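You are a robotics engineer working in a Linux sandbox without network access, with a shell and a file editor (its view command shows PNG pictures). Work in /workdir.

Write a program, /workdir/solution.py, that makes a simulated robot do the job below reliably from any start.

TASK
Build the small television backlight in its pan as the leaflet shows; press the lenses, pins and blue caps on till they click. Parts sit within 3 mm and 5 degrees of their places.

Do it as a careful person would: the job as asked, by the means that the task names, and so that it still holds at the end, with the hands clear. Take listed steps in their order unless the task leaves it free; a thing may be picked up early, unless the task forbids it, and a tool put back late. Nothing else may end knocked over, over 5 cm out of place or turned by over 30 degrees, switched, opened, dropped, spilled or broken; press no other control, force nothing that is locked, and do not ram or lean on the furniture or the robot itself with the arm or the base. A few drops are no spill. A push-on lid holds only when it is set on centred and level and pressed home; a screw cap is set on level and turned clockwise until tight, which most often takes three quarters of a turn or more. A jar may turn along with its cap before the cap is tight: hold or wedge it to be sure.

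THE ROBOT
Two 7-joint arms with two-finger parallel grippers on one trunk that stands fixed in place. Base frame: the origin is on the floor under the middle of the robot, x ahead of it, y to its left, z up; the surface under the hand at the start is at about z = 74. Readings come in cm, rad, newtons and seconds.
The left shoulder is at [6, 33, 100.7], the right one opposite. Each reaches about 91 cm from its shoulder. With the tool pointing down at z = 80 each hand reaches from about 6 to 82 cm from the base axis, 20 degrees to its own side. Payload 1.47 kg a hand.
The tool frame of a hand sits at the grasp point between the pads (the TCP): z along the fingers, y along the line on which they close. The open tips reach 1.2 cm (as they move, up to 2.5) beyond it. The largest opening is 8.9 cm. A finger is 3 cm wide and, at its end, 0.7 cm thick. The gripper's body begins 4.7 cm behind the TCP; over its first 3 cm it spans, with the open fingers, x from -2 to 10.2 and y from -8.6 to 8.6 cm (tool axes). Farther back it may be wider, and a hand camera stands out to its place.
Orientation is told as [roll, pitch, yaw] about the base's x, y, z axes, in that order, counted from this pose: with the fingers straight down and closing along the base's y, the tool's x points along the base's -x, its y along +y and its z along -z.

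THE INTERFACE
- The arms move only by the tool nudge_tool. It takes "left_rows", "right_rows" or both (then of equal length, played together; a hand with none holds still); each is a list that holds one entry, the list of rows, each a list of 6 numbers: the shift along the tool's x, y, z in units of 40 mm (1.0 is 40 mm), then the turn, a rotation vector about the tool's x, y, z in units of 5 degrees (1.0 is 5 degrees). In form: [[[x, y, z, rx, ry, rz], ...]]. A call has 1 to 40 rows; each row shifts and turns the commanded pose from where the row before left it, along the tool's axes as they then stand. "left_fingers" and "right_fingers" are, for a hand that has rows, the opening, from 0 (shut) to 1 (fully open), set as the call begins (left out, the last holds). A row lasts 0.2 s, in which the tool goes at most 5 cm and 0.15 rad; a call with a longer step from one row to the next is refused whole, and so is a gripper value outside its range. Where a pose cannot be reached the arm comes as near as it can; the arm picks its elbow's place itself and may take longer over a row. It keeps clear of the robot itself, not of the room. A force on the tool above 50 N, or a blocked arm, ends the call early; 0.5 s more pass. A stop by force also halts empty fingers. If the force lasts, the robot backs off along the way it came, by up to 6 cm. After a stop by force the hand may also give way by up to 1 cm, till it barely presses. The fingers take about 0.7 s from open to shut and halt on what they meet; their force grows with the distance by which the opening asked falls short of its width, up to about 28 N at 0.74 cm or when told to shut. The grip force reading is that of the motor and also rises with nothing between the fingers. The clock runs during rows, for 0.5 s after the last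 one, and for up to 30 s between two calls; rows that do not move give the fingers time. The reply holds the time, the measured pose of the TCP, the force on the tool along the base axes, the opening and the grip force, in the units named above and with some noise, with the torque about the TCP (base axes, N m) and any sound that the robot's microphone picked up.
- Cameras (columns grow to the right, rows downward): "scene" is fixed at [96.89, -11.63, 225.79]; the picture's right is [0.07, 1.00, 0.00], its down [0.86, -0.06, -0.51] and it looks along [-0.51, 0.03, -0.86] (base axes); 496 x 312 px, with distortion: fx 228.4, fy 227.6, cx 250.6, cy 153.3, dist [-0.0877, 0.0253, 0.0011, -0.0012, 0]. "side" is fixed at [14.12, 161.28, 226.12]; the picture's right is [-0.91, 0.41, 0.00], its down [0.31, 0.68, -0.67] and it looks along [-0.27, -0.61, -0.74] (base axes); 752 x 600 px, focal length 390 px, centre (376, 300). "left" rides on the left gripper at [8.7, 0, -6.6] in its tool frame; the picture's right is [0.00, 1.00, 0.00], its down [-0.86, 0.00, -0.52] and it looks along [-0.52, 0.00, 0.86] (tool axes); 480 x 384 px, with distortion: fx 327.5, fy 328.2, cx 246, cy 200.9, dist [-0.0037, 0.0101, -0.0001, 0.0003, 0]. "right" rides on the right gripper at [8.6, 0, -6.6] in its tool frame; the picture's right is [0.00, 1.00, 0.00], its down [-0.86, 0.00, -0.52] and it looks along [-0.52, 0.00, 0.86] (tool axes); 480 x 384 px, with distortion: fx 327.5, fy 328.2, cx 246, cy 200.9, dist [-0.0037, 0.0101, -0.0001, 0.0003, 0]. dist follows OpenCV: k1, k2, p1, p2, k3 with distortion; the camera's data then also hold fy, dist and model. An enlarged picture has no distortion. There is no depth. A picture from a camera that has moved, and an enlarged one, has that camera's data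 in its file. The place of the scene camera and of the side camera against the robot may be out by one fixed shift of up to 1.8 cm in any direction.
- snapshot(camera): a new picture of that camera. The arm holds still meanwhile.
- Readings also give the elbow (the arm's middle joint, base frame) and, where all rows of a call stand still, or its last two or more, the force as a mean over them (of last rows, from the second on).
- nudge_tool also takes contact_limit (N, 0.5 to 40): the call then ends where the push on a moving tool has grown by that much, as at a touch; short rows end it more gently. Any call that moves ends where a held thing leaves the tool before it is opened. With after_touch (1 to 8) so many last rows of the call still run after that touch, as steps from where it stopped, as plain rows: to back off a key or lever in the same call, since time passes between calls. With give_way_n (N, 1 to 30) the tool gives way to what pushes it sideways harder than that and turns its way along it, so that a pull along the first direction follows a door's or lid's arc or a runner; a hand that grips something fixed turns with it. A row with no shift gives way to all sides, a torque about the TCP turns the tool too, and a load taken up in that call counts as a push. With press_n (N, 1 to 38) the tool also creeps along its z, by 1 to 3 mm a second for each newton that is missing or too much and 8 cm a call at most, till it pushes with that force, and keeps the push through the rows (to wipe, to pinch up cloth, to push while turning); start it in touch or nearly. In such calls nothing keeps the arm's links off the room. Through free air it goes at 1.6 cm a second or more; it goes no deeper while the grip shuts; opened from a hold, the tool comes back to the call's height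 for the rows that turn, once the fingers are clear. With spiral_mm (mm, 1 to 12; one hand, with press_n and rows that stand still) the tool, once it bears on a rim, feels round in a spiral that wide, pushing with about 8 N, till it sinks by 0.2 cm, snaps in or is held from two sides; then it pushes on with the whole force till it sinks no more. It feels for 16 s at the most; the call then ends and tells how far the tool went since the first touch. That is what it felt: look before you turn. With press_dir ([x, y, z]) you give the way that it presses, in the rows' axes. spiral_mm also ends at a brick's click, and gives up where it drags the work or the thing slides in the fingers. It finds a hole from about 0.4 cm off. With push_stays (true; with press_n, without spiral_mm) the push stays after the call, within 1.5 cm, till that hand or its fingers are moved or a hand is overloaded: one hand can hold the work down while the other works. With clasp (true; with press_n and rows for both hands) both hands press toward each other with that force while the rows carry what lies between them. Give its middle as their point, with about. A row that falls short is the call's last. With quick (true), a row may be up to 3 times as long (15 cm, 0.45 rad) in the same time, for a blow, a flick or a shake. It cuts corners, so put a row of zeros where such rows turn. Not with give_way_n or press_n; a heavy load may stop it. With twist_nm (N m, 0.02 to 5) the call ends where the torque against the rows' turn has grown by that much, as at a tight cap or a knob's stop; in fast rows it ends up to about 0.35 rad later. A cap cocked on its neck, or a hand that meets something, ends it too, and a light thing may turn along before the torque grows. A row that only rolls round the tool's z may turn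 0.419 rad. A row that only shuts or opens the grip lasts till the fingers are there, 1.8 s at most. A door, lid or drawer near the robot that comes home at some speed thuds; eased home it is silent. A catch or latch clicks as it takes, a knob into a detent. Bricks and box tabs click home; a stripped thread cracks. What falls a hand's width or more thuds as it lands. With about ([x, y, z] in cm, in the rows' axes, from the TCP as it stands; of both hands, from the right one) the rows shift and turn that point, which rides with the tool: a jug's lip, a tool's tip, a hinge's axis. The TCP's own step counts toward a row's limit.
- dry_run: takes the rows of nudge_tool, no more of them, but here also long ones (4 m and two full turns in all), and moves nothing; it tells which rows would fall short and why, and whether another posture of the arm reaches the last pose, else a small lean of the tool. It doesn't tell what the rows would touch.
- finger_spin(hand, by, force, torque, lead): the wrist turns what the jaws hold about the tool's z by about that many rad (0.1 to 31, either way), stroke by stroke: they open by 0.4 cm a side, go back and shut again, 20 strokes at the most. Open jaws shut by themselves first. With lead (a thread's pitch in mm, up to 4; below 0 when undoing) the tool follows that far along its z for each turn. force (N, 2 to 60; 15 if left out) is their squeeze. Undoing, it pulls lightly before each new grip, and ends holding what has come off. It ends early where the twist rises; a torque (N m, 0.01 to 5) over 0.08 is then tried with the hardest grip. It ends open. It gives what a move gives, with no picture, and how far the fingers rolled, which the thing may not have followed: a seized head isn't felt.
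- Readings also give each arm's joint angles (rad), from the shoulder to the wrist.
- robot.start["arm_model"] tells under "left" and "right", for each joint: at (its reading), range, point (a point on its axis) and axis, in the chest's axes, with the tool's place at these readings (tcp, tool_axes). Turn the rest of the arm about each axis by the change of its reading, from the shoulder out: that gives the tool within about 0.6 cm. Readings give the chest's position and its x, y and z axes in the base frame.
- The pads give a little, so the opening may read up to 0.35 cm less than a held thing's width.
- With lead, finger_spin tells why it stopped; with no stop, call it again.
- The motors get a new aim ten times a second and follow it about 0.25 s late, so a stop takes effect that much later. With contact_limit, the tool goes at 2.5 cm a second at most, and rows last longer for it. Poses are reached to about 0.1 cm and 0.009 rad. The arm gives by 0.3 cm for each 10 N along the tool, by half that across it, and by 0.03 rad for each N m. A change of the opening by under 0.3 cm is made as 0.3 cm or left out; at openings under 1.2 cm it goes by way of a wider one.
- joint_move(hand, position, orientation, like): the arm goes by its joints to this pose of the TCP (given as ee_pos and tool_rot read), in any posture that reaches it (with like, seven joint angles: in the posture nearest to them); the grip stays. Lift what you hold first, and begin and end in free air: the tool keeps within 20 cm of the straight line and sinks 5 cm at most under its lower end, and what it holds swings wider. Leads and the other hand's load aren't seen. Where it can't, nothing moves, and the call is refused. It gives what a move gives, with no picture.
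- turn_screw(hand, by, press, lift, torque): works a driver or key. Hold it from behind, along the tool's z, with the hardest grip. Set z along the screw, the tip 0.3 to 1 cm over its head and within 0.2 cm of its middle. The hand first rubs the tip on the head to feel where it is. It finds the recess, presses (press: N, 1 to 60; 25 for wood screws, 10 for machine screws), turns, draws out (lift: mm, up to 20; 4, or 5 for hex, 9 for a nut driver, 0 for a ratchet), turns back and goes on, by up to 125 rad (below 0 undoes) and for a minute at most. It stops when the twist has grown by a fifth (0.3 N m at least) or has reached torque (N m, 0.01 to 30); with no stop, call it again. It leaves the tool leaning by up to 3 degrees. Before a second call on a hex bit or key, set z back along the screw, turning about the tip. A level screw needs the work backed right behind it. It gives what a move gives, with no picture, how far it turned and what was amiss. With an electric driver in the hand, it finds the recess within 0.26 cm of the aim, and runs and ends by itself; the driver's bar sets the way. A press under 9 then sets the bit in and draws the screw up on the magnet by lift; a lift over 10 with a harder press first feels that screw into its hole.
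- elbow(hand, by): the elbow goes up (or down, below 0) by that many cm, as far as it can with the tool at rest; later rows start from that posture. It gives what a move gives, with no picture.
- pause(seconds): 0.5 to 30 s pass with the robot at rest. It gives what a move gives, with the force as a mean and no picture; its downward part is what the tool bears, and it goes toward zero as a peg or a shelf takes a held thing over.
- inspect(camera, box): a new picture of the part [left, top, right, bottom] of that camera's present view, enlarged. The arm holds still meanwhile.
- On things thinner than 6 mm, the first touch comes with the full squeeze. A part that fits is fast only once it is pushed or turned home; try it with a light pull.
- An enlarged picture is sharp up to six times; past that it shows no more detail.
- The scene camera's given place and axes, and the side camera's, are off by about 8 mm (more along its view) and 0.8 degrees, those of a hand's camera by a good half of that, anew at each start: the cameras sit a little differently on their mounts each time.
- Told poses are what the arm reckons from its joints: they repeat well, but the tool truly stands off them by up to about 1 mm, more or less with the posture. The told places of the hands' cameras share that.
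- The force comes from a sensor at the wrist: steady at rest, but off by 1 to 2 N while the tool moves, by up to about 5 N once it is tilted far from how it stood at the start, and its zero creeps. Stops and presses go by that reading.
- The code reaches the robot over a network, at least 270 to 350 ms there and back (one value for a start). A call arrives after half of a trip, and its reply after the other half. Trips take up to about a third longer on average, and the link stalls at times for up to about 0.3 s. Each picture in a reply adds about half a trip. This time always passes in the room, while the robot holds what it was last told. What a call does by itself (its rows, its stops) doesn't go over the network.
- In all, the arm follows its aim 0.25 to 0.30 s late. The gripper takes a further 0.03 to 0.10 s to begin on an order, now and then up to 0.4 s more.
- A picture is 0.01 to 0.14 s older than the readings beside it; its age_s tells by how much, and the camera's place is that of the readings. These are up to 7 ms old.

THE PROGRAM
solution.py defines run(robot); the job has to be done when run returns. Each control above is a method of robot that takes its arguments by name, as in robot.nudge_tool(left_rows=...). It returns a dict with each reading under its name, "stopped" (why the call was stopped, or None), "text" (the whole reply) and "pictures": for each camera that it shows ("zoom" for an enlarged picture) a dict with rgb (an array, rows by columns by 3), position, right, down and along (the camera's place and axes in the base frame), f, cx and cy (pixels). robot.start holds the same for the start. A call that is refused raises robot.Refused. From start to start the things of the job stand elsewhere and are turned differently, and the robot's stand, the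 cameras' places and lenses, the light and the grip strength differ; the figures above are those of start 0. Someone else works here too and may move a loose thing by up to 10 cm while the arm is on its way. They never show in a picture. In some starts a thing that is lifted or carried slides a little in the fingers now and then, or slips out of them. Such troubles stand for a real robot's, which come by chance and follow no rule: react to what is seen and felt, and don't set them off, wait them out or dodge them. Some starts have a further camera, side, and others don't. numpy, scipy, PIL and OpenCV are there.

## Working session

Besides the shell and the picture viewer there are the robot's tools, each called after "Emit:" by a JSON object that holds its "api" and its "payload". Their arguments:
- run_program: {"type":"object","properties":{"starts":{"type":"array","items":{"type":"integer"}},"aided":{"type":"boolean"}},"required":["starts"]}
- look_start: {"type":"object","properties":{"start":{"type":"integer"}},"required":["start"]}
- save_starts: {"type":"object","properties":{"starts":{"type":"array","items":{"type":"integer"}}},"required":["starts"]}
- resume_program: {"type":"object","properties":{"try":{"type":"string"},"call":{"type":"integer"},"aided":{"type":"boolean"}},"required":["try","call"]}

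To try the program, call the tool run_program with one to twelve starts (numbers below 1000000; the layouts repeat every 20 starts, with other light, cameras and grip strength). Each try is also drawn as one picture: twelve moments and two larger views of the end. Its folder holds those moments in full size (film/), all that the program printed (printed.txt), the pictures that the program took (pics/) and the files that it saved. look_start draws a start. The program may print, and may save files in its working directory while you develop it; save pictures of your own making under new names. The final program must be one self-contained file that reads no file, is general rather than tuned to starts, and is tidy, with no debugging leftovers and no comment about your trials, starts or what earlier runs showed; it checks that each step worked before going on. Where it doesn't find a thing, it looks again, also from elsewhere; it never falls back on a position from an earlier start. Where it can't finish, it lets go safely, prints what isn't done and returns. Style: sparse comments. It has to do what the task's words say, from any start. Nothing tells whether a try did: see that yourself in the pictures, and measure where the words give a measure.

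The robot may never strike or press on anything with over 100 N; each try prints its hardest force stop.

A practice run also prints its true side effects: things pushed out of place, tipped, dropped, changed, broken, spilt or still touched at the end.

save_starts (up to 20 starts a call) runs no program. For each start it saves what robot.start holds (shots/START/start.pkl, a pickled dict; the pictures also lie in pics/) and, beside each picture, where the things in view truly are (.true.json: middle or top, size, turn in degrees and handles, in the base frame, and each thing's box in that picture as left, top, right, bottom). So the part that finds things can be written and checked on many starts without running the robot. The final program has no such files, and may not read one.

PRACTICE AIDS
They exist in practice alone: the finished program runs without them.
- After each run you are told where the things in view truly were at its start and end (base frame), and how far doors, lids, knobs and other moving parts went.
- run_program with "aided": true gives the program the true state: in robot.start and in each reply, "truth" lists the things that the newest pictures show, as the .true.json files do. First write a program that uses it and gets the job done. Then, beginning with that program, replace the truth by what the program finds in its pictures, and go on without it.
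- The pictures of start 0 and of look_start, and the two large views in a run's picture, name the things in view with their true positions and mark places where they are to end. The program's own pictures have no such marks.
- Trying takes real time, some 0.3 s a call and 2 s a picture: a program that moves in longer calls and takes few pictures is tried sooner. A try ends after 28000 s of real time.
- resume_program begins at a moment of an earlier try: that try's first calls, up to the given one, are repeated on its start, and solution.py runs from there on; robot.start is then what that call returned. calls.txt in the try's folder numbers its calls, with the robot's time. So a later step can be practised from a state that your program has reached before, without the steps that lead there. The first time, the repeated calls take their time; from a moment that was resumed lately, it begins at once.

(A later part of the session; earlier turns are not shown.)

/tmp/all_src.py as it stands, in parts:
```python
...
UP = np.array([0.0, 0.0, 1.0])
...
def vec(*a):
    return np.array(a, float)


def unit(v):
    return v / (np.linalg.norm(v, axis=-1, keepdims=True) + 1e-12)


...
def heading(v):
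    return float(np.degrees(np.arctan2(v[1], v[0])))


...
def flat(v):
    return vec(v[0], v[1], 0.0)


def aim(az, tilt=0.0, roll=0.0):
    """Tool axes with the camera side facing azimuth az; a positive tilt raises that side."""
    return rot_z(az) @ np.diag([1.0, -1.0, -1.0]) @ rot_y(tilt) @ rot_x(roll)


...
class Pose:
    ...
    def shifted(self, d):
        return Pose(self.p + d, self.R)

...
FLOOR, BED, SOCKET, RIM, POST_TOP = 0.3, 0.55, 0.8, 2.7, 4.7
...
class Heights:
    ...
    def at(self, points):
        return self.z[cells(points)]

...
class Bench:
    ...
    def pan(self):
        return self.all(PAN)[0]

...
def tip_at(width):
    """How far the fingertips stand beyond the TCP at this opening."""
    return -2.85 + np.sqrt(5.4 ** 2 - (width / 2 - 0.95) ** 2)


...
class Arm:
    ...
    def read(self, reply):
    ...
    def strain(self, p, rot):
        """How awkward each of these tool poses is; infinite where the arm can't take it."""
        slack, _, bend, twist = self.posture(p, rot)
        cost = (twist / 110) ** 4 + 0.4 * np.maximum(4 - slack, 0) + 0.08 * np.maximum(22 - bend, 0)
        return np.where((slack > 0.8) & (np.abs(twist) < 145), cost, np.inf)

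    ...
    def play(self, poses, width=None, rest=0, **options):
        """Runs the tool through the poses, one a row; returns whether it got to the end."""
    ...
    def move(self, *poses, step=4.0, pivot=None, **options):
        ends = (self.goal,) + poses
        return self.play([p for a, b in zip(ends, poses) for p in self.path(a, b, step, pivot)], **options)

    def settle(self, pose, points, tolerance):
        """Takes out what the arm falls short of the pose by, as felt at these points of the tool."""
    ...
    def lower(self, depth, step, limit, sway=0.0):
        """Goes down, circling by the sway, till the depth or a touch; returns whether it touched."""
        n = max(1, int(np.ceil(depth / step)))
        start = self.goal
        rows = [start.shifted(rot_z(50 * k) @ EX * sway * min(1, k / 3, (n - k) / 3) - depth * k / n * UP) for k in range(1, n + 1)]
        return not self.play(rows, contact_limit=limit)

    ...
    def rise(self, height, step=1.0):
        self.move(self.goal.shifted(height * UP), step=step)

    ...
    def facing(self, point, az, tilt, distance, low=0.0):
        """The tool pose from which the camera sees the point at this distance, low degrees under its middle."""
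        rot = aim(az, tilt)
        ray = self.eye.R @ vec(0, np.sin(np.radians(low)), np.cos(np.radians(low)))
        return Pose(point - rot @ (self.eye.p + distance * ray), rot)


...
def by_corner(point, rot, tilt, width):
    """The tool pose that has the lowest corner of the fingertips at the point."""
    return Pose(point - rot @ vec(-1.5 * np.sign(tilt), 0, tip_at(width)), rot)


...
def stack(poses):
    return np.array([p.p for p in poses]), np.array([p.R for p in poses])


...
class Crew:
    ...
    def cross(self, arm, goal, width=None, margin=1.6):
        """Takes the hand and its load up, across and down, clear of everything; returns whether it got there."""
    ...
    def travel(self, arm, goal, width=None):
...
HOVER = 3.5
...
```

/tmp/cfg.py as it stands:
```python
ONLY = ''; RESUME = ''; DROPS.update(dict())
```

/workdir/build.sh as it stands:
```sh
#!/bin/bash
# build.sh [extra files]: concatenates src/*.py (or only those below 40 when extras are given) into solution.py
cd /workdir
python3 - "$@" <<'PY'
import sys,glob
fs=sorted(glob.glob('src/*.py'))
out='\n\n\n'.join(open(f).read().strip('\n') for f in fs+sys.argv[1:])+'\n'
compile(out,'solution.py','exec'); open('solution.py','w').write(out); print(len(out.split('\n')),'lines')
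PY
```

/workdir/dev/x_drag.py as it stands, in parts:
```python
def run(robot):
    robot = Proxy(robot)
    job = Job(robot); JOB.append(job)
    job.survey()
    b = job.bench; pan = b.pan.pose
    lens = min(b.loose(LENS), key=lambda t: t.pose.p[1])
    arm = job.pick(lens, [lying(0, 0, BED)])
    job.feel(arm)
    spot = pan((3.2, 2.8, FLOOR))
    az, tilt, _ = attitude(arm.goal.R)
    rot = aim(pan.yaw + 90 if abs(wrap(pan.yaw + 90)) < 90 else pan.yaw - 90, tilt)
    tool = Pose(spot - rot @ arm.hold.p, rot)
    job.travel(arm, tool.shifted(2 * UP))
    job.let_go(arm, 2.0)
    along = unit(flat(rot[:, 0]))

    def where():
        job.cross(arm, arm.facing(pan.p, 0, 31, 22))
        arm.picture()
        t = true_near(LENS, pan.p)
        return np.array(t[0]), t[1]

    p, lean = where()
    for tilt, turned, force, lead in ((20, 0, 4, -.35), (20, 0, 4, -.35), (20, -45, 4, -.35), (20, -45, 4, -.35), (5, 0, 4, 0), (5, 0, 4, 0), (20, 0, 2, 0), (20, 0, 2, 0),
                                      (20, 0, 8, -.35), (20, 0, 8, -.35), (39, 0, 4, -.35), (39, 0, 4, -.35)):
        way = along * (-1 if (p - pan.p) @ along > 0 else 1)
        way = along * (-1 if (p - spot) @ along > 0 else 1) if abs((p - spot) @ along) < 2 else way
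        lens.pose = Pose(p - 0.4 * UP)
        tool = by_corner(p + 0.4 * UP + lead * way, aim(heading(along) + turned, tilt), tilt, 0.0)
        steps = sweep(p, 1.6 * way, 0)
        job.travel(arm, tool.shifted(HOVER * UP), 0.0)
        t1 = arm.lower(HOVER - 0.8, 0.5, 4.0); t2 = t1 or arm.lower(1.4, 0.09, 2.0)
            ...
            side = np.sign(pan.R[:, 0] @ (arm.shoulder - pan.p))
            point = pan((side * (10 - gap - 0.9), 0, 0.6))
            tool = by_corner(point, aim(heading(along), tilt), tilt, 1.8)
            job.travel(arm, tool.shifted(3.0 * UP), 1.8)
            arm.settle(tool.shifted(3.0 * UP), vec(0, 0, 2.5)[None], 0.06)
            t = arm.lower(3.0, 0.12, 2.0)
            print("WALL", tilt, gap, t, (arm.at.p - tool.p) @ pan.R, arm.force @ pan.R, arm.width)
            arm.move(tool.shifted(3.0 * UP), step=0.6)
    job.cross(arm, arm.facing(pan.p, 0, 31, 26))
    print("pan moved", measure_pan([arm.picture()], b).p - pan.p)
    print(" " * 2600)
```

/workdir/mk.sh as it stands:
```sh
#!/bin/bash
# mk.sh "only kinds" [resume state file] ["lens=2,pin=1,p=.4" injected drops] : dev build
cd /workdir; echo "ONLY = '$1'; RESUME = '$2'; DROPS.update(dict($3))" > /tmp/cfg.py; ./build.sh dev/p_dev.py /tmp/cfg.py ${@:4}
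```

```bash
cd /workdir; grep -h -E "DRAG|WALL|pan moved|Trace|Error|nudge_tool" runs/028_start1/printed.txt runs/028_start5/printed.txt | cut -c1-210
```

```text
DRAG 20 0 4 -0.35 way -1 False True [ 0.02  0.02 -0.  ] [-0.2 -0.2  4.2] [-0.4 -0.3  0.1] tool [-1.69  0.02 -0.18] lens [-0.2  0.   0. ] 0
DRAG 20 0 4 -0.35 way 1 False True [0.07 0.   0.01] [-0.6 -1.6  5.2] [0.  0.2 0.3] tool [ 1.43 -0.12 -0.41] lens [-1.3  0.   0. ] 0
DRAG 20 -45 4 -0.35 way 1 False True [ 0.02  0.04 -0.  ] [-0.5 -0.8  5.4] [-0.8  0.4  6.7] tool [1.51 0.19 0.1 ] lens [0.1 0.  0. ] 0
DRAG 20 -45 4 -0.35 way 1 False True [ 0.    0.03 -0.01] [-0.6 -0.1  4.4] [ 1.2 -3.4  4.4] tool [ 1.75 -0.43 -0.04] lens [0.  0.3 0. ] 0
DRAG 5 0 4 0 way 1 False True [-0.06  0.05 -0.01] [-1.  -0.5  5.9] [0. 0. 0.] tool [ 1.45 -0.11 -0.51] lens [0. 0. 0.] 0
DRAG 5 0 4 0 way 1 False True [-0.02  0.04  0.01] [ 1.1 -0.3  3.9] [-0.4 -0.3  0.1] tool [ 1.41 -0.09 -0.55] lens [-0.1  0.   0. ] 0
DRAG 20 0 2 0 way 1 False True [ 0.01  0.03 -0.01] [ 0.2 -0.8  2.7] [-0.2  0.2  0.1] tool [ 1.53 -0.04 -0.25] lens [0.1 0.  0. ] 0
DRAG 20 0 2 0 way 1 False True [-0.02  0.07 -0.  ] [ 0.  -0.5  3. ] [-0.3 -0.1  0.2] tool [ 1.51 -0.08 -0.31] lens [0. 0. 0.] 0
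         (nudge_tool 110: ['stopped in row 4 (right hand): the force on the tool passed its limit at 50 N (the readings are from after the stop); the commanded pose is now the measured one'])
DRAG 20 0 8 -0.35 way 1 False True [ 0.01 -0.02 -0.01] [-1.4 -1.1  8.9] [-0.1  0.2  0.6] tool [ 1.25 -0.14 -0.85] lens [-1.1  0.1  0. ] 0
         (nudge_tool 118: ['stopped in row 4 (right hand): the force on the tool passed its limit at 50 N (the readings are from after the stop); the commanded pose is now the measured one'])
DRAG 20 0 8 -0.35 way 1 False True [ 0.04 -0.02 -0.02] [0.9 0.  8.5] [0.3 0.3 0.5] tool [ 1.27 -0.27 -0.83] lens [-0.2 -0.2  0. ] 0
DRAG 39 0 4 -0.35 way 1 True True [ 0.08 -0.04  0.84] [ 2.4 -0.7  3.4] [ 0.  -0.3  0.3] tool [ 1.39 -0.11 -0.63] lens [0. 0. 0.] 0
DRAG 39 0 4 -0.35 way 1 False True [0.03 0.03 0.88] [2.7 0.  3.8] [-0.3 -0.2  0.2] tool [ 1.38 -0.07 -0.62] lens [0. 0. 0.] 0
WALL 0 1.6 True [0.05 0.02 0.03] [-0.4  -0.11  0.3 ] 1.79
WALL 0 1.35 True [-0.02 -0.01  0.05] [-0.29 -0.01  1.  ] 1.79
WALL 0 1.15 True [ 0.01 -0.05  1.34] [-0.39 -0.01  0.6 ] 1.79
WALL 0 1.0 True [-0.    0.01  1.36] [ 0.01 -0.21  0.6 ] 1.79
WALL 0 0.85 True [-0.   -0.01  1.35] [-0.69  0.09  0.61] 1.79
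WALL 29 1.6 False [0.   0.07 0.06] [-0.29  0.19  0.71] 1.79
WALL 29 1.35 False [-0.04  0.13  0.09] [-0.39 -0.01  0.5 ] 1.79
WALL 29 1.15 True [-0.04  0.01  0.88] [-0.2   0.19  0.5 ] 1.79
WALL 29 1.0 True [-0.03 -0.04  0.88] [-0.19 -0.01  0.8 ] 1.79
WALL 29 0.85 True [0.01 0.   0.88] [-0.1   0.29  0.5 ] 1.79
pan moved [-0.17 -0.05 -0.03]
DRAG 20 0 4 -0.35 way -1 False True [-0.06  0.05 -0.06] [ 0.9 -0.3  4.4] [-0.3  0.1  0.1] tool [-1.71  0.17 -0.28] lens [0. 0. 0.] 0
DRAG 20 0 4 -0.35 way -1 False True [ 0.08  0.04 -0.07] [0.7 0.4 4.9] [-0.2 -0.2  1.9] tool [-1.68  0.26 -0.24] lens [-0.2  0.   0. ] 0
DRAG 20 -45 4 -0.35 way 1 False True [ 0.03 -0.08 -0.09] [-0.5 -0.8  4.6] [ 0.6 -0.2  7.3] tool [ 1.63 -0.2   0.09] lens [0.1 0.1 0. ] 0
DRAG 20 -45 4 -0.35 way -1 False True [ 0.03 -0.1  -0.08] [-0.9 -0.9  4.9] [ 0.  -0.2 -0.1] tool [-1.65  0.25 -0.23] lens [0. 0. 0.] 0
DRAG 5 0 4 0 way -1 False True [-0.08 -0.03 -0.08] [-0.8  0.4  4.6] [ 1.2 -0.9  2.8] tool [-1.53  0.15 -0.05] lens [-0.1  0.   0. ] 0
DRAG 5 0 4 0 way 1 False True [-0.1   0.04 -0.07] [0.1 0.7 4.8] [-0.6  0.   0.9] tool [ 1.47 -0.27 -0.45] lens [0.  0.1 0. ] 0
DRAG 20 0 2 0 way 1 False True [-0.01 -0.08 -0.07] [0.8 0.  2.7] [-0.3  0.3  0.2] tool [ 1.55 -0.3  -0.32] lens [ 0.  -0.1  0. ] 0
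DRAG 20 0 2 0 way 1 False True [ 0.03  0.19 -0.09] [-0.9 -0.2  3.4] [-0.6  0.1  0.1] tool [ 1.48 -0.27 -0.27] lens [0. 0. 0.] 0
DRAG 20 0 8 -0.35 way 1 False True [ 0.05 -0.03 -0.08] [-1.5 -1.5  8.3] [-1.6 -0.6  2.9] tool [ 1.24 -0.31 -0.84] lens [-0.7  0.6  0. ] 0
DRAG 20 0 8 -0.35 way 1 False True [-0.   -0.1  -0.08] [-0.6 -0.2  8.1] [3.4 1.9 6.1] tool [ 1.67 -0.14 -0.01] lens [0. 0. 0.] 0
DRAG 39 0 4 -0.35 way 1 False True [ 0.06  0.08 -0.07] [1.3 0.  4.7] [-0.5  0.3  0.1] tool [ 1.41 -0.3  -0.53] lens [0. 0. 0.] 0
DRAG 39 0 4 -0.35 way 1 False True [-0.01 -0.05 -0.09] [-0.1 -0.3  4.5] [-0.4 -0.1  0.5] tool [ 1.47 -0.29 -0.45] lens [0.1 0.1 0. ] 0
WALL 0 1.6 False [-0.02 -0.06  0.05] [ 0.3   0.75 -0.1 ] 1.81
WALL 0 1.35 False [-0.02  0.01  0.03] [0.07 0.92 0.9 ] 1.81
WALL 0 1.15 True [ 0.01 -0.05  1.37] [0.4  0.76 0.7 ] 1.81
WALL 0 1.0 True [-0.05  0.03  1.36] [0.28 0.85 0.7 ] 1.81
WALL 0 0.85 True [-0.01  0.    1.36] [0.14 0.43 0.7 ] 1.81
WALL 29 1.6 False [0.02 0.12 0.08] [0.2  0.73 0.1 ] 1.81
WALL 29 1.35 True [-0.07 -0.01  0.04] [0.03 0.51 0.6 ] 1.81
WALL 29 1.15 True [0.   0.04 0.89] [0.04 0.41 0.7 ] 1.81
WALL 29 1.0 True [ 0.03 -0.04  0.87] [0.13 0.52 0.4 ] 1.81
WALL 29 0.85 True [0.08 0.1  0.89] [-0.06  0.4   0.9 ] 1.81
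pan moved [ 0.04 -0.05  0.03]
```

```bash
cd /workdir && python3 - <<'EOF'
s=open('dev/x_drag.py').read()
a=s.index("    for tilt, turned, force"); b=s.index("    job.cross(arm, arm.facing(pan.p, 0, 31, 26))")
s=s[:a]+'''    for mode, slope, over, pre in [("x", 25, .2, .08)] * 2 + [("x", 15, .2, .08)] * 2 + [("x", 8, .2, .08)] * 2 + [("x", 8, .2, 0.0)] * 2 + [("y", 15, .2, .08)] * 2 + [("pad", 5, -.4, .08)] * 2 + [("x", 15, -.4, .04)] * 2 + [("edge", 0, 0, 0)] * 2:
        sign = -1 if (p - spot) @ along > -0.4 else 1
        way = along * sign
        lens.pose = Pose(p - 0.4 * UP)
        edge, width = p + 0.4 * UP - 0.72 * way, 0.0
        if mode == "x":
            tool = by_corner(edge - over * way - max(over, 0) * np.tan(np.radians(slope)) * UP, aim(heading(along), sign * slope), sign, 0.0)
        elif mode == "edge":
            tool = by_corner(edge - 0.25 * way - 0.13 * UP, aim(heading(along), -sign * 3), -sign, 0.0)
        else:
            rot = max([aim(heading(along) + 90, 0, r) for r in (-slope, slope)], key=lambda r: -r[:, 2] @ -way)
            y = np.sign(rot[:, 1] @ way)
            width = 2.4 if mode == "pad" else 0.0
            low = vec(0, y * 1.2, tip_at(width)) if mode == "pad" else vec(0, -y * 0.76, tip_at(0))
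            tool = Pose(edge - over * way - max(over, 0) * np.tan(np.radians(slope)) * UP - rot @ low, rot)
        job.travel(arm, tool.shifted(HOVER * UP), width)
        t1 = arm.lower(HOVER - 0.6, 0.5, 4.0)
        arm.settle(tool.shifted(0.6 * UP), vec(0, 0, 2.5)[None], 0.08)
        t2 = t1 or arm.lower(0.6 + 0.3 * (mode != "edge"), 0.06, 1.5)
        z0, fa = arm.at.p - tool.p, arm.force
        arm.play([arm.goal.shifted(pre * arm.down)]); f0 = arm.force; a = arm.at.p
        ok = arm.move(arm.goal.shifted(1.2 * way), step=0.12, contact_limit=12.0); f1 = arm.force; d = arm.at.p - a
        arm.rise(HOVER, 0.7)
        q, lean = where()
        print("DRAG", mode, slope, over, pre, "way", sign, t1, t2, z0, fa[2], f0, f1, ok, "tool", d, "lens", q - p, lean)
        p = q
'''+s[b:]
open('dev/x_drag.py','w').write(s)
EOF
./mk.sh "" "" "" dev/x_drag.py
```

```text
2511 lines
```

Emit:
{"api": "run_program", "payload": {"starts": [1], "aided": true}}

```text
start 1: the program crashed; ended at 114 s after 49 calls; force stops 0; side effects: none; picture: runs/029_start1/film.png
truly, at the start (base frame, cm): small backlight pan middle [69.3, -16.1, 76.3], turned 90.0 degrees; short light strip middle [72.3, 14.9, 75.2], turned -35.0 degrees; short light strip middle [61.0, 9.1, 75.5], turned 152.0 degrees; short light strip middle [49.5, -19.4, 75.8], turned -33.0 degrees; small white reflector middle [69.0, 13.1, 74.9], turned 179.0 degrees; small diffuser middle [73.1, -48.8, 76.1], turned -84.0 degrees; black panel frame middle [54.7, -47.7, 74.4], turned -94.0 degrees; round lens middle [48.6, 19.5, 75.8], turned -90.0 degrees; round lens middle [48.6, 15.5, 75.8], turned -90.0 degrees; round lens middle [48.6, 11.5, 75.8], turned -90.0 degrees; round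 lens middle [53.6, 19.5, 75.8], turned -90.0 degrees; round lens middle [53.6, 15.5, 75.8], turned -90.0 degrees; round lens middle [53.6, 11.5, 75.8], turned -90.0 degrees; support pin middle [59.9, -1.0, 74.5], turned -132.0 degrees; support pin middle [59.3, 21.5, 74.5], turned 159.0 degrees; blue push cap middle [44.1, -6.6, 74.6], turned 28.0 degrees
truly, at the end (base frame, cm): small backlight pan middle [69.3, -16.1, 76.3], turned 90.0 degrees; short light strip middle [72.3, 14.9, 75.2], turned -35.0 degrees; short light strip middle [61.0, 9.1, 75.5], turned 152.0 degrees; short light strip middle [49.5, -19.4, 75.8], turned -33.0 degrees; small white reflector middle [69.0, 13.1, 74.9], turned 179.0 degrees; small diffuser middle [73.1, -48.8, 76.1], turned -84.0 degrees; black panel frame middle [54.7, -47.7, 74.4], turned -94.0 degrees; round lens middle [53.6, 15.5, 75.8], turned -90.0 degrees; round lens middle [66.8, -12.6, 74.8], turned -129.0 degrees; support pin middle [59.9, -1.0, 74.5], turned -132.0 degrees; blue push cap middle [44.1, -6.6, 74.6], turned 28.0 degrees; blue push cap middle [59.7, -17.1, 74.6], turned 7.0 degrees; blue push cap middle [42.6, 10.2, 74.6], turned 169.0 degrees; strip rest middle [50.1, -20.4, 74.8], turned -81.0 degrees; white tray middle [59.6, 52.5, 75.2], turned -90.0 degrees; leaflet middle [92.1, -2.6, 87.3], turned -95.0 degrees
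truly, parts that move: white spares box inner wall turns from 90 (shut) to 0 (open) degrees: 0 at the start, 0 to 0 on the way, 0 at the end; white spares box left front ear turns from 90 (shut) to 0 (open) degrees: -0 at the start, -0 to -0 on the way, -0 at the end; white spares box front wall turns from 90 (shut) to 0 (open) degrees: -0 at the start, -0 to -0 on the way, -0 at the end; white spares box right front ear turns from 90 (shut) to 0 (open) degrees: -0 at the start, -0 to -0 on the way, -0 at the end
         (pic 1 call 4)
         (pic 2 call 6)
         (pic 3 call 8)
         (pic 4 call 10)
         (pic 5 call 13)
         (pic 6 call 15)
         (pic 7 call 17)
         (pic 8 call 19)
         (pic 9 call 22)
         (pic 10 call 24)
         (pic 11 call 27)
         (pic 12 call 29)
      round 0.91 1 0.9 [53.64 11.63 75.78] [53.64 11.63 75.78]
   pick lens right fit 2.4 [54.1 12.  78.4] [40. 15.  0.]
      short -0.04 False width 1.75 [-0.3 -0.2  0.1]
         (pic 13 call 35)
      hold firm 0.57 [-0.15 -0.08  0.  ] 0.0 loose 0.57 [-0.14 -0.07  0.01] [0. 0. 0.]
         (pic 14 call 43)
         (nudge_tool 44: ['right hand out of reach, approached as far as the arm can: row 8 (row 8: the arm is stretched; short by 0.8 cm and 0.122 rad)'])
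         (nudge_tool 45: ['right hand out of reach, approached as far as the arm can: row 1 (row 1: the arm is stretched; short by 0.8 cm and 0.122 rad)'])
      fell short [-0.32 -0.38  0.71] [ 0.24  1.31  0.25  0.35 -0.14  1.79  0.34]
         (nudge_tool 49: ['right hand out of reach, approached as far as the arm can: row 11 (row 11: the arm is stretched; short by 3.5 cm and 0.052 rad)'])
Traceback (most recent call last):
  File "solution.py", line 2497, in run
    job.travel(arm, tool.shifted(HOVER * UP), width)
    ~~~~~~~~~~^^^^^^^^^^^^^^^^^^^^^^^^^^^^^^^^^^^^^^
  File "solution.py", line 1717, in travel
    raise Setback("the arm can't get there")
<run_path>.Setback: the arm can't get there
```

```bash
cd /workdir; grep -h -E "DRAG|WALL|pan moved|Trace|Error|nudge_tool" runs/029_start1/printed.txt | cut -c1-210
```

```text
         (nudge_tool 44: ['right hand out of reach, approached as far as the arm can: row 8 (row 8: the arm is stretched; short by 0.8 cm and 0.122 rad)'])
         (nudge_tool 45: ['right hand out of reach, approached as far as the arm can: row 1 (row 1: the arm is stretched; short by 0.8 cm and 0.122 rad)'])
         (nudge_tool 49: ['right hand out of reach, approached as far as the arm can: row 11 (row 11: the arm is stretched; short by 3.5 cm and 0.052 rad)'])
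Traceback (most recent call last):
```

```bash
cd /workdir && python3 - <<'EOF'
s=open('dev/x_drag.py').read()
s=s.replace("    along = unit(flat(rot[:, 0]))","    ahead = unit(flat(rot[:, 0])); along = np.cross(UP, ahead)")
s=s.replace("sign = -1 if (p - spot) @ along > -0.4 else 1","sign = -1 if (p - spot) @ along > 0 else 1")
s=s.replace("aim(heading(along), sign * slope), sign, 0.0)","aim(heading(way), slope), 1, 0.0)")
s=s.replace("aim(heading(along), -sign * 3), -sign, 0.0)","aim(heading(-way), 3), 1, 0.0)")
s=s.replace("aim(heading(along) + 90, 0, r)","aim(heading(ahead), 0, r)")
s=s.replace("spot = pan((3.2, 2.8, FLOOR))","spot = min([pan((3.2, v, FLOOR)) for v in (-2.6, 2.6)], key=lambda p: p[0])")
s=s.replace('''        job.travel(arm, tool.shifted(HOVER * UP), width)
''','''        if not np.isfinite(arm.strain(*stack([tool]))[0]):
            print("DRAG unreachable", mode); continue
        job.travel(arm, tool.shifted(HOVER * UP), width)
''').replace("1.2 * way","1.0 * way")
open('dev/x_drag.py','w').write(s)
EOF
./mk.sh "" "" "" dev/x_drag.py
```

```text
2513 lines
```

Emit:
{"api": "run_program", "payload": {"starts": [1], "aided": true}}

```text
start 1: the program ran to its end; ended at 403 s after 176 calls; force stops 0; side effects: none; picture: runs/030_start1/film.png
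truly, at the start (base frame, cm): small backlight pan middle [69.3, -16.1, 76.3], turned 90.0 degrees; short light strip middle [72.3, 14.9, 75.2], turned -35.0 degrees; short light strip middle [61.0, 9.1, 75.5], turned 152.0 degrees; short light strip middle [49.5, -19.4, 75.8], turned -33.0 degrees; small white reflector middle [69.0, 13.1, 74.9], turned 179.0 degrees; small diffuser middle [73.1, -48.8, 76.1], turned -84.0 degrees; black panel frame middle [54.7, -47.7, 74.4], turned -94.0 degrees; round lens middle [48.6, 19.5, 75.8], turned -90.0 degrees; round lens middle [48.6, 15.5, 75.8], turned -90.0 degrees; round lens middle [48.6, 11.5, 75.8], turned -90.0 degrees; round lens middle [53.6, 19.5, 75.8], turned -90.0 degrees; round lens middle [53.6, 15.5, 75.8], turned -90.0 degrees; round lens middle [53.6, 11.5, 75.8], turned -90.0 degrees; support pin middle [59.9, -1.0, 74.5], turned -132.0 degrees; support pin middle [59.3, 21.5, 74.5], turned 159.0 degrees; blue push cap middle [44.1, -6.6, 74.6], turned 28.0 degrees
truly, at the end (base frame, cm): small backlight pan middle [69.3, -16.1, 76.3], turned 90.0 degrees; short light strip middle [72.3, 14.9, 75.2], turned -35.0 degrees; short light strip middle [61.0, 9.1, 75.5], turned 152.0 degrees; short light strip middle [49.5, -19.4, 75.8], turned -33.0 degrees; small white reflector middle [69.0, 13.1, 74.9], turned 179.0 degrees; small diffuser middle [73.1, -48.8, 76.1], turned -84.0 degrees; black panel frame middle [54.7, -47.7, 74.4], turned -94.0 degrees; round lens middle [53.6, 15.5, 75.8], turned -90.0 degrees; round lens middle [66.5, -13.0, 74.8], turned -128.0 degrees; support pin middle [59.9, -1.0, 74.5], turned -132.0 degrees; blue push cap middle [59.7, -17.1, 74.6], turned 7.0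 degrees; white tray middle [59.6, 52.5, 75.2], turned -90.0 degrees; strip rest middle [50.1, -20.4, 74.8], turned -81.0 degrees; leaflet middle [92.1, -2.6, 87.3], turned -95.0 degrees; peg board middle [51.1, 9.5, 74.8], turned -90.0 degrees
truly, parts that move: white spares box inner wall turns from 90 (shut) to 0 (open) degrees: 0 at the start, 0 to 0 on the way, 0 at the end; white spares box left front ear turns from 90 (shut) to 0 (open) degrees: -0 at the start, -0 to -0 on the way, -0 at the end; white spares box front wall turns from 90 (shut) to 0 (open) degrees: -0 at the start, -0 to -0 on the way, -0 at the end; white spares box right front ear turns from 90 (shut) to 0 (open) degrees: -0 at the start, -0 to -0 on the way, -0 at the end
```

```bash
cd /workdir; grep -h -E "DRAG|WALL|pan moved|Trace|Error|nudge_tool" runs/030_start1/printed.txt | cut -c1-210
```

```text
DRAG x 25 0.2 0.08 way -1 False True [ 0.09  0.1  -0.17] 0.3 [-0.5 -0.2  1.4] [-0.3  2.3  3.7] True tool [-0.11 -0.8   0.07] lens [ 0.  -0.8  0. ] 0
DRAG x 25 0.2 0.08 way 1 False True [ 0.   -0.06 -0.15] 0.6 [ 0.  -0.3  1.5] [-1.3 -3.4  4.4] True tool [0.   0.97 0.07] lens [0.  0.8 0. ] 0
DRAG x 15 0.2 0.08 way -1 False True [-0.02  0.05 -0.07] 0.5 [-0.6 -0.3  1.8] [-0.7  1.2  2.2] True tool [-0.09 -0.94  0.05] lens [ 0.  -0.7  0. ] 0
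DRAG x 15 0.2 0.08 way 1 False True [ 0.02 -0.02 -0.09] 0.6 [-0.5 -0.5  1.9] [-0.3 -2.   2.6] True tool [0.06 0.96 0.09] lens [0.  0.6 0. ] 0
DRAG x 8 0.2 0.08 way 1 False True [ 0.01 -0.   -0.04] 0.3 [-0.4 -0.3  1.7] [-0.5 -3.2  4.3] True tool [0.04 0.82 0.03] lens [0.  0.5 0. ] 0
DRAG x 8 0.2 0.08 way -1 False True [-0.03  0.08 -0.05] 0.2 [-0.7 -0.5  2.3] [-0.1  1.6  2.7] True tool [-0.07 -0.95  0.02] lens [ 0.  -0.8  0. ] 0
DRAG x 8 0.2 0.0 way 1 False True [ 0.03 -0.02 -0.05] 0.6 [-0.5 -0.3  0.5] [ 0.7 -2.   2.6] True tool [0.01 0.93 0.06] lens [-0.1  0.3  0. ] 0
DRAG x 8 0.2 0.0 way 1 False True [ 0.05 -0.04 -0.06] 0.5 [ 0.  -0.4  0.4] [ 0.4 -1.7  2.6] True tool [0.02 0.89 0.08] lens [0.  0.3 0. ] 0
DRAG y 15 0.2 0.08 way -1 False True [ 0.   -0.01 -0.11] 0.6 [ 0.3 -0.3  2.4] [-0.6  1.9  2.9] True tool [-0.08 -0.93  0.  ] lens [-0.1 -1.   0. ] 0
DRAG y 15 0.2 0.08 way 1 False True [ 0.05 -0.03 -0.07] 0.8 [-0.2 -0.1  2.4] [ 0.5 -2.1  2.4] True tool [0.01 0.99 0.05] lens [0.  0.6 0. ] 0
DRAG pad 5 -0.4 0.08 way 1 False True [ 0.02  0.01 -0.01] 0.5 [1.1 0.6 1.9] [ 0.  -1.5  2.8] True tool [-0.08  1.03  0.  ] lens [0.  0.1 0. ] 0
DRAG pad 5 -0.4 0.08 way 1 False True [-0.02 -0.01  0.  ] 0.9 [ 0.2 -0.2  1.8] [-0.4 -1.1  2.9] True tool [0.02 1.04 0.09] lens [0. 0. 0.] 0
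DRAG x 15 -0.4 0.04 way 1 False True [ 0.05 -0.04  0.  ] 0.9 [-0.2 -0.3  0.6] [-0.2 -0.2  0.4] True tool [ 0.01  1.01 -0.03] lens [0. 0. 0.] 0
DRAG x 15 -0.4 0.04 way 1 False True [-0.05 -0.    0.02] 0.6 [ 0.3 -0.4  0.6] [-0.3 -1.   1.5] True tool [0.   0.97 0.02] lens [-0.1  0.1  0. ] 0
DRAG edge 0 0 0 way -1 False False [-0.01  0.06  0.05] 0.1 [-0.3 -0.4  0.1] [-0.1 -0.2  0. ] True tool [ 0.02 -1.07  0.06] lens [0. 0. 0.] 0
DRAG edge 0 0 0 way -1 False False [0.   0.   0.01] 0.0 [-0.2 -0.2  0. ] [0.2 1.4 2.2] True tool [ 0.07 -1.01  0.11] lens [ 0.  -0.4  0. ] 0
pan moved [-0.06  0.01 -0.03]
```

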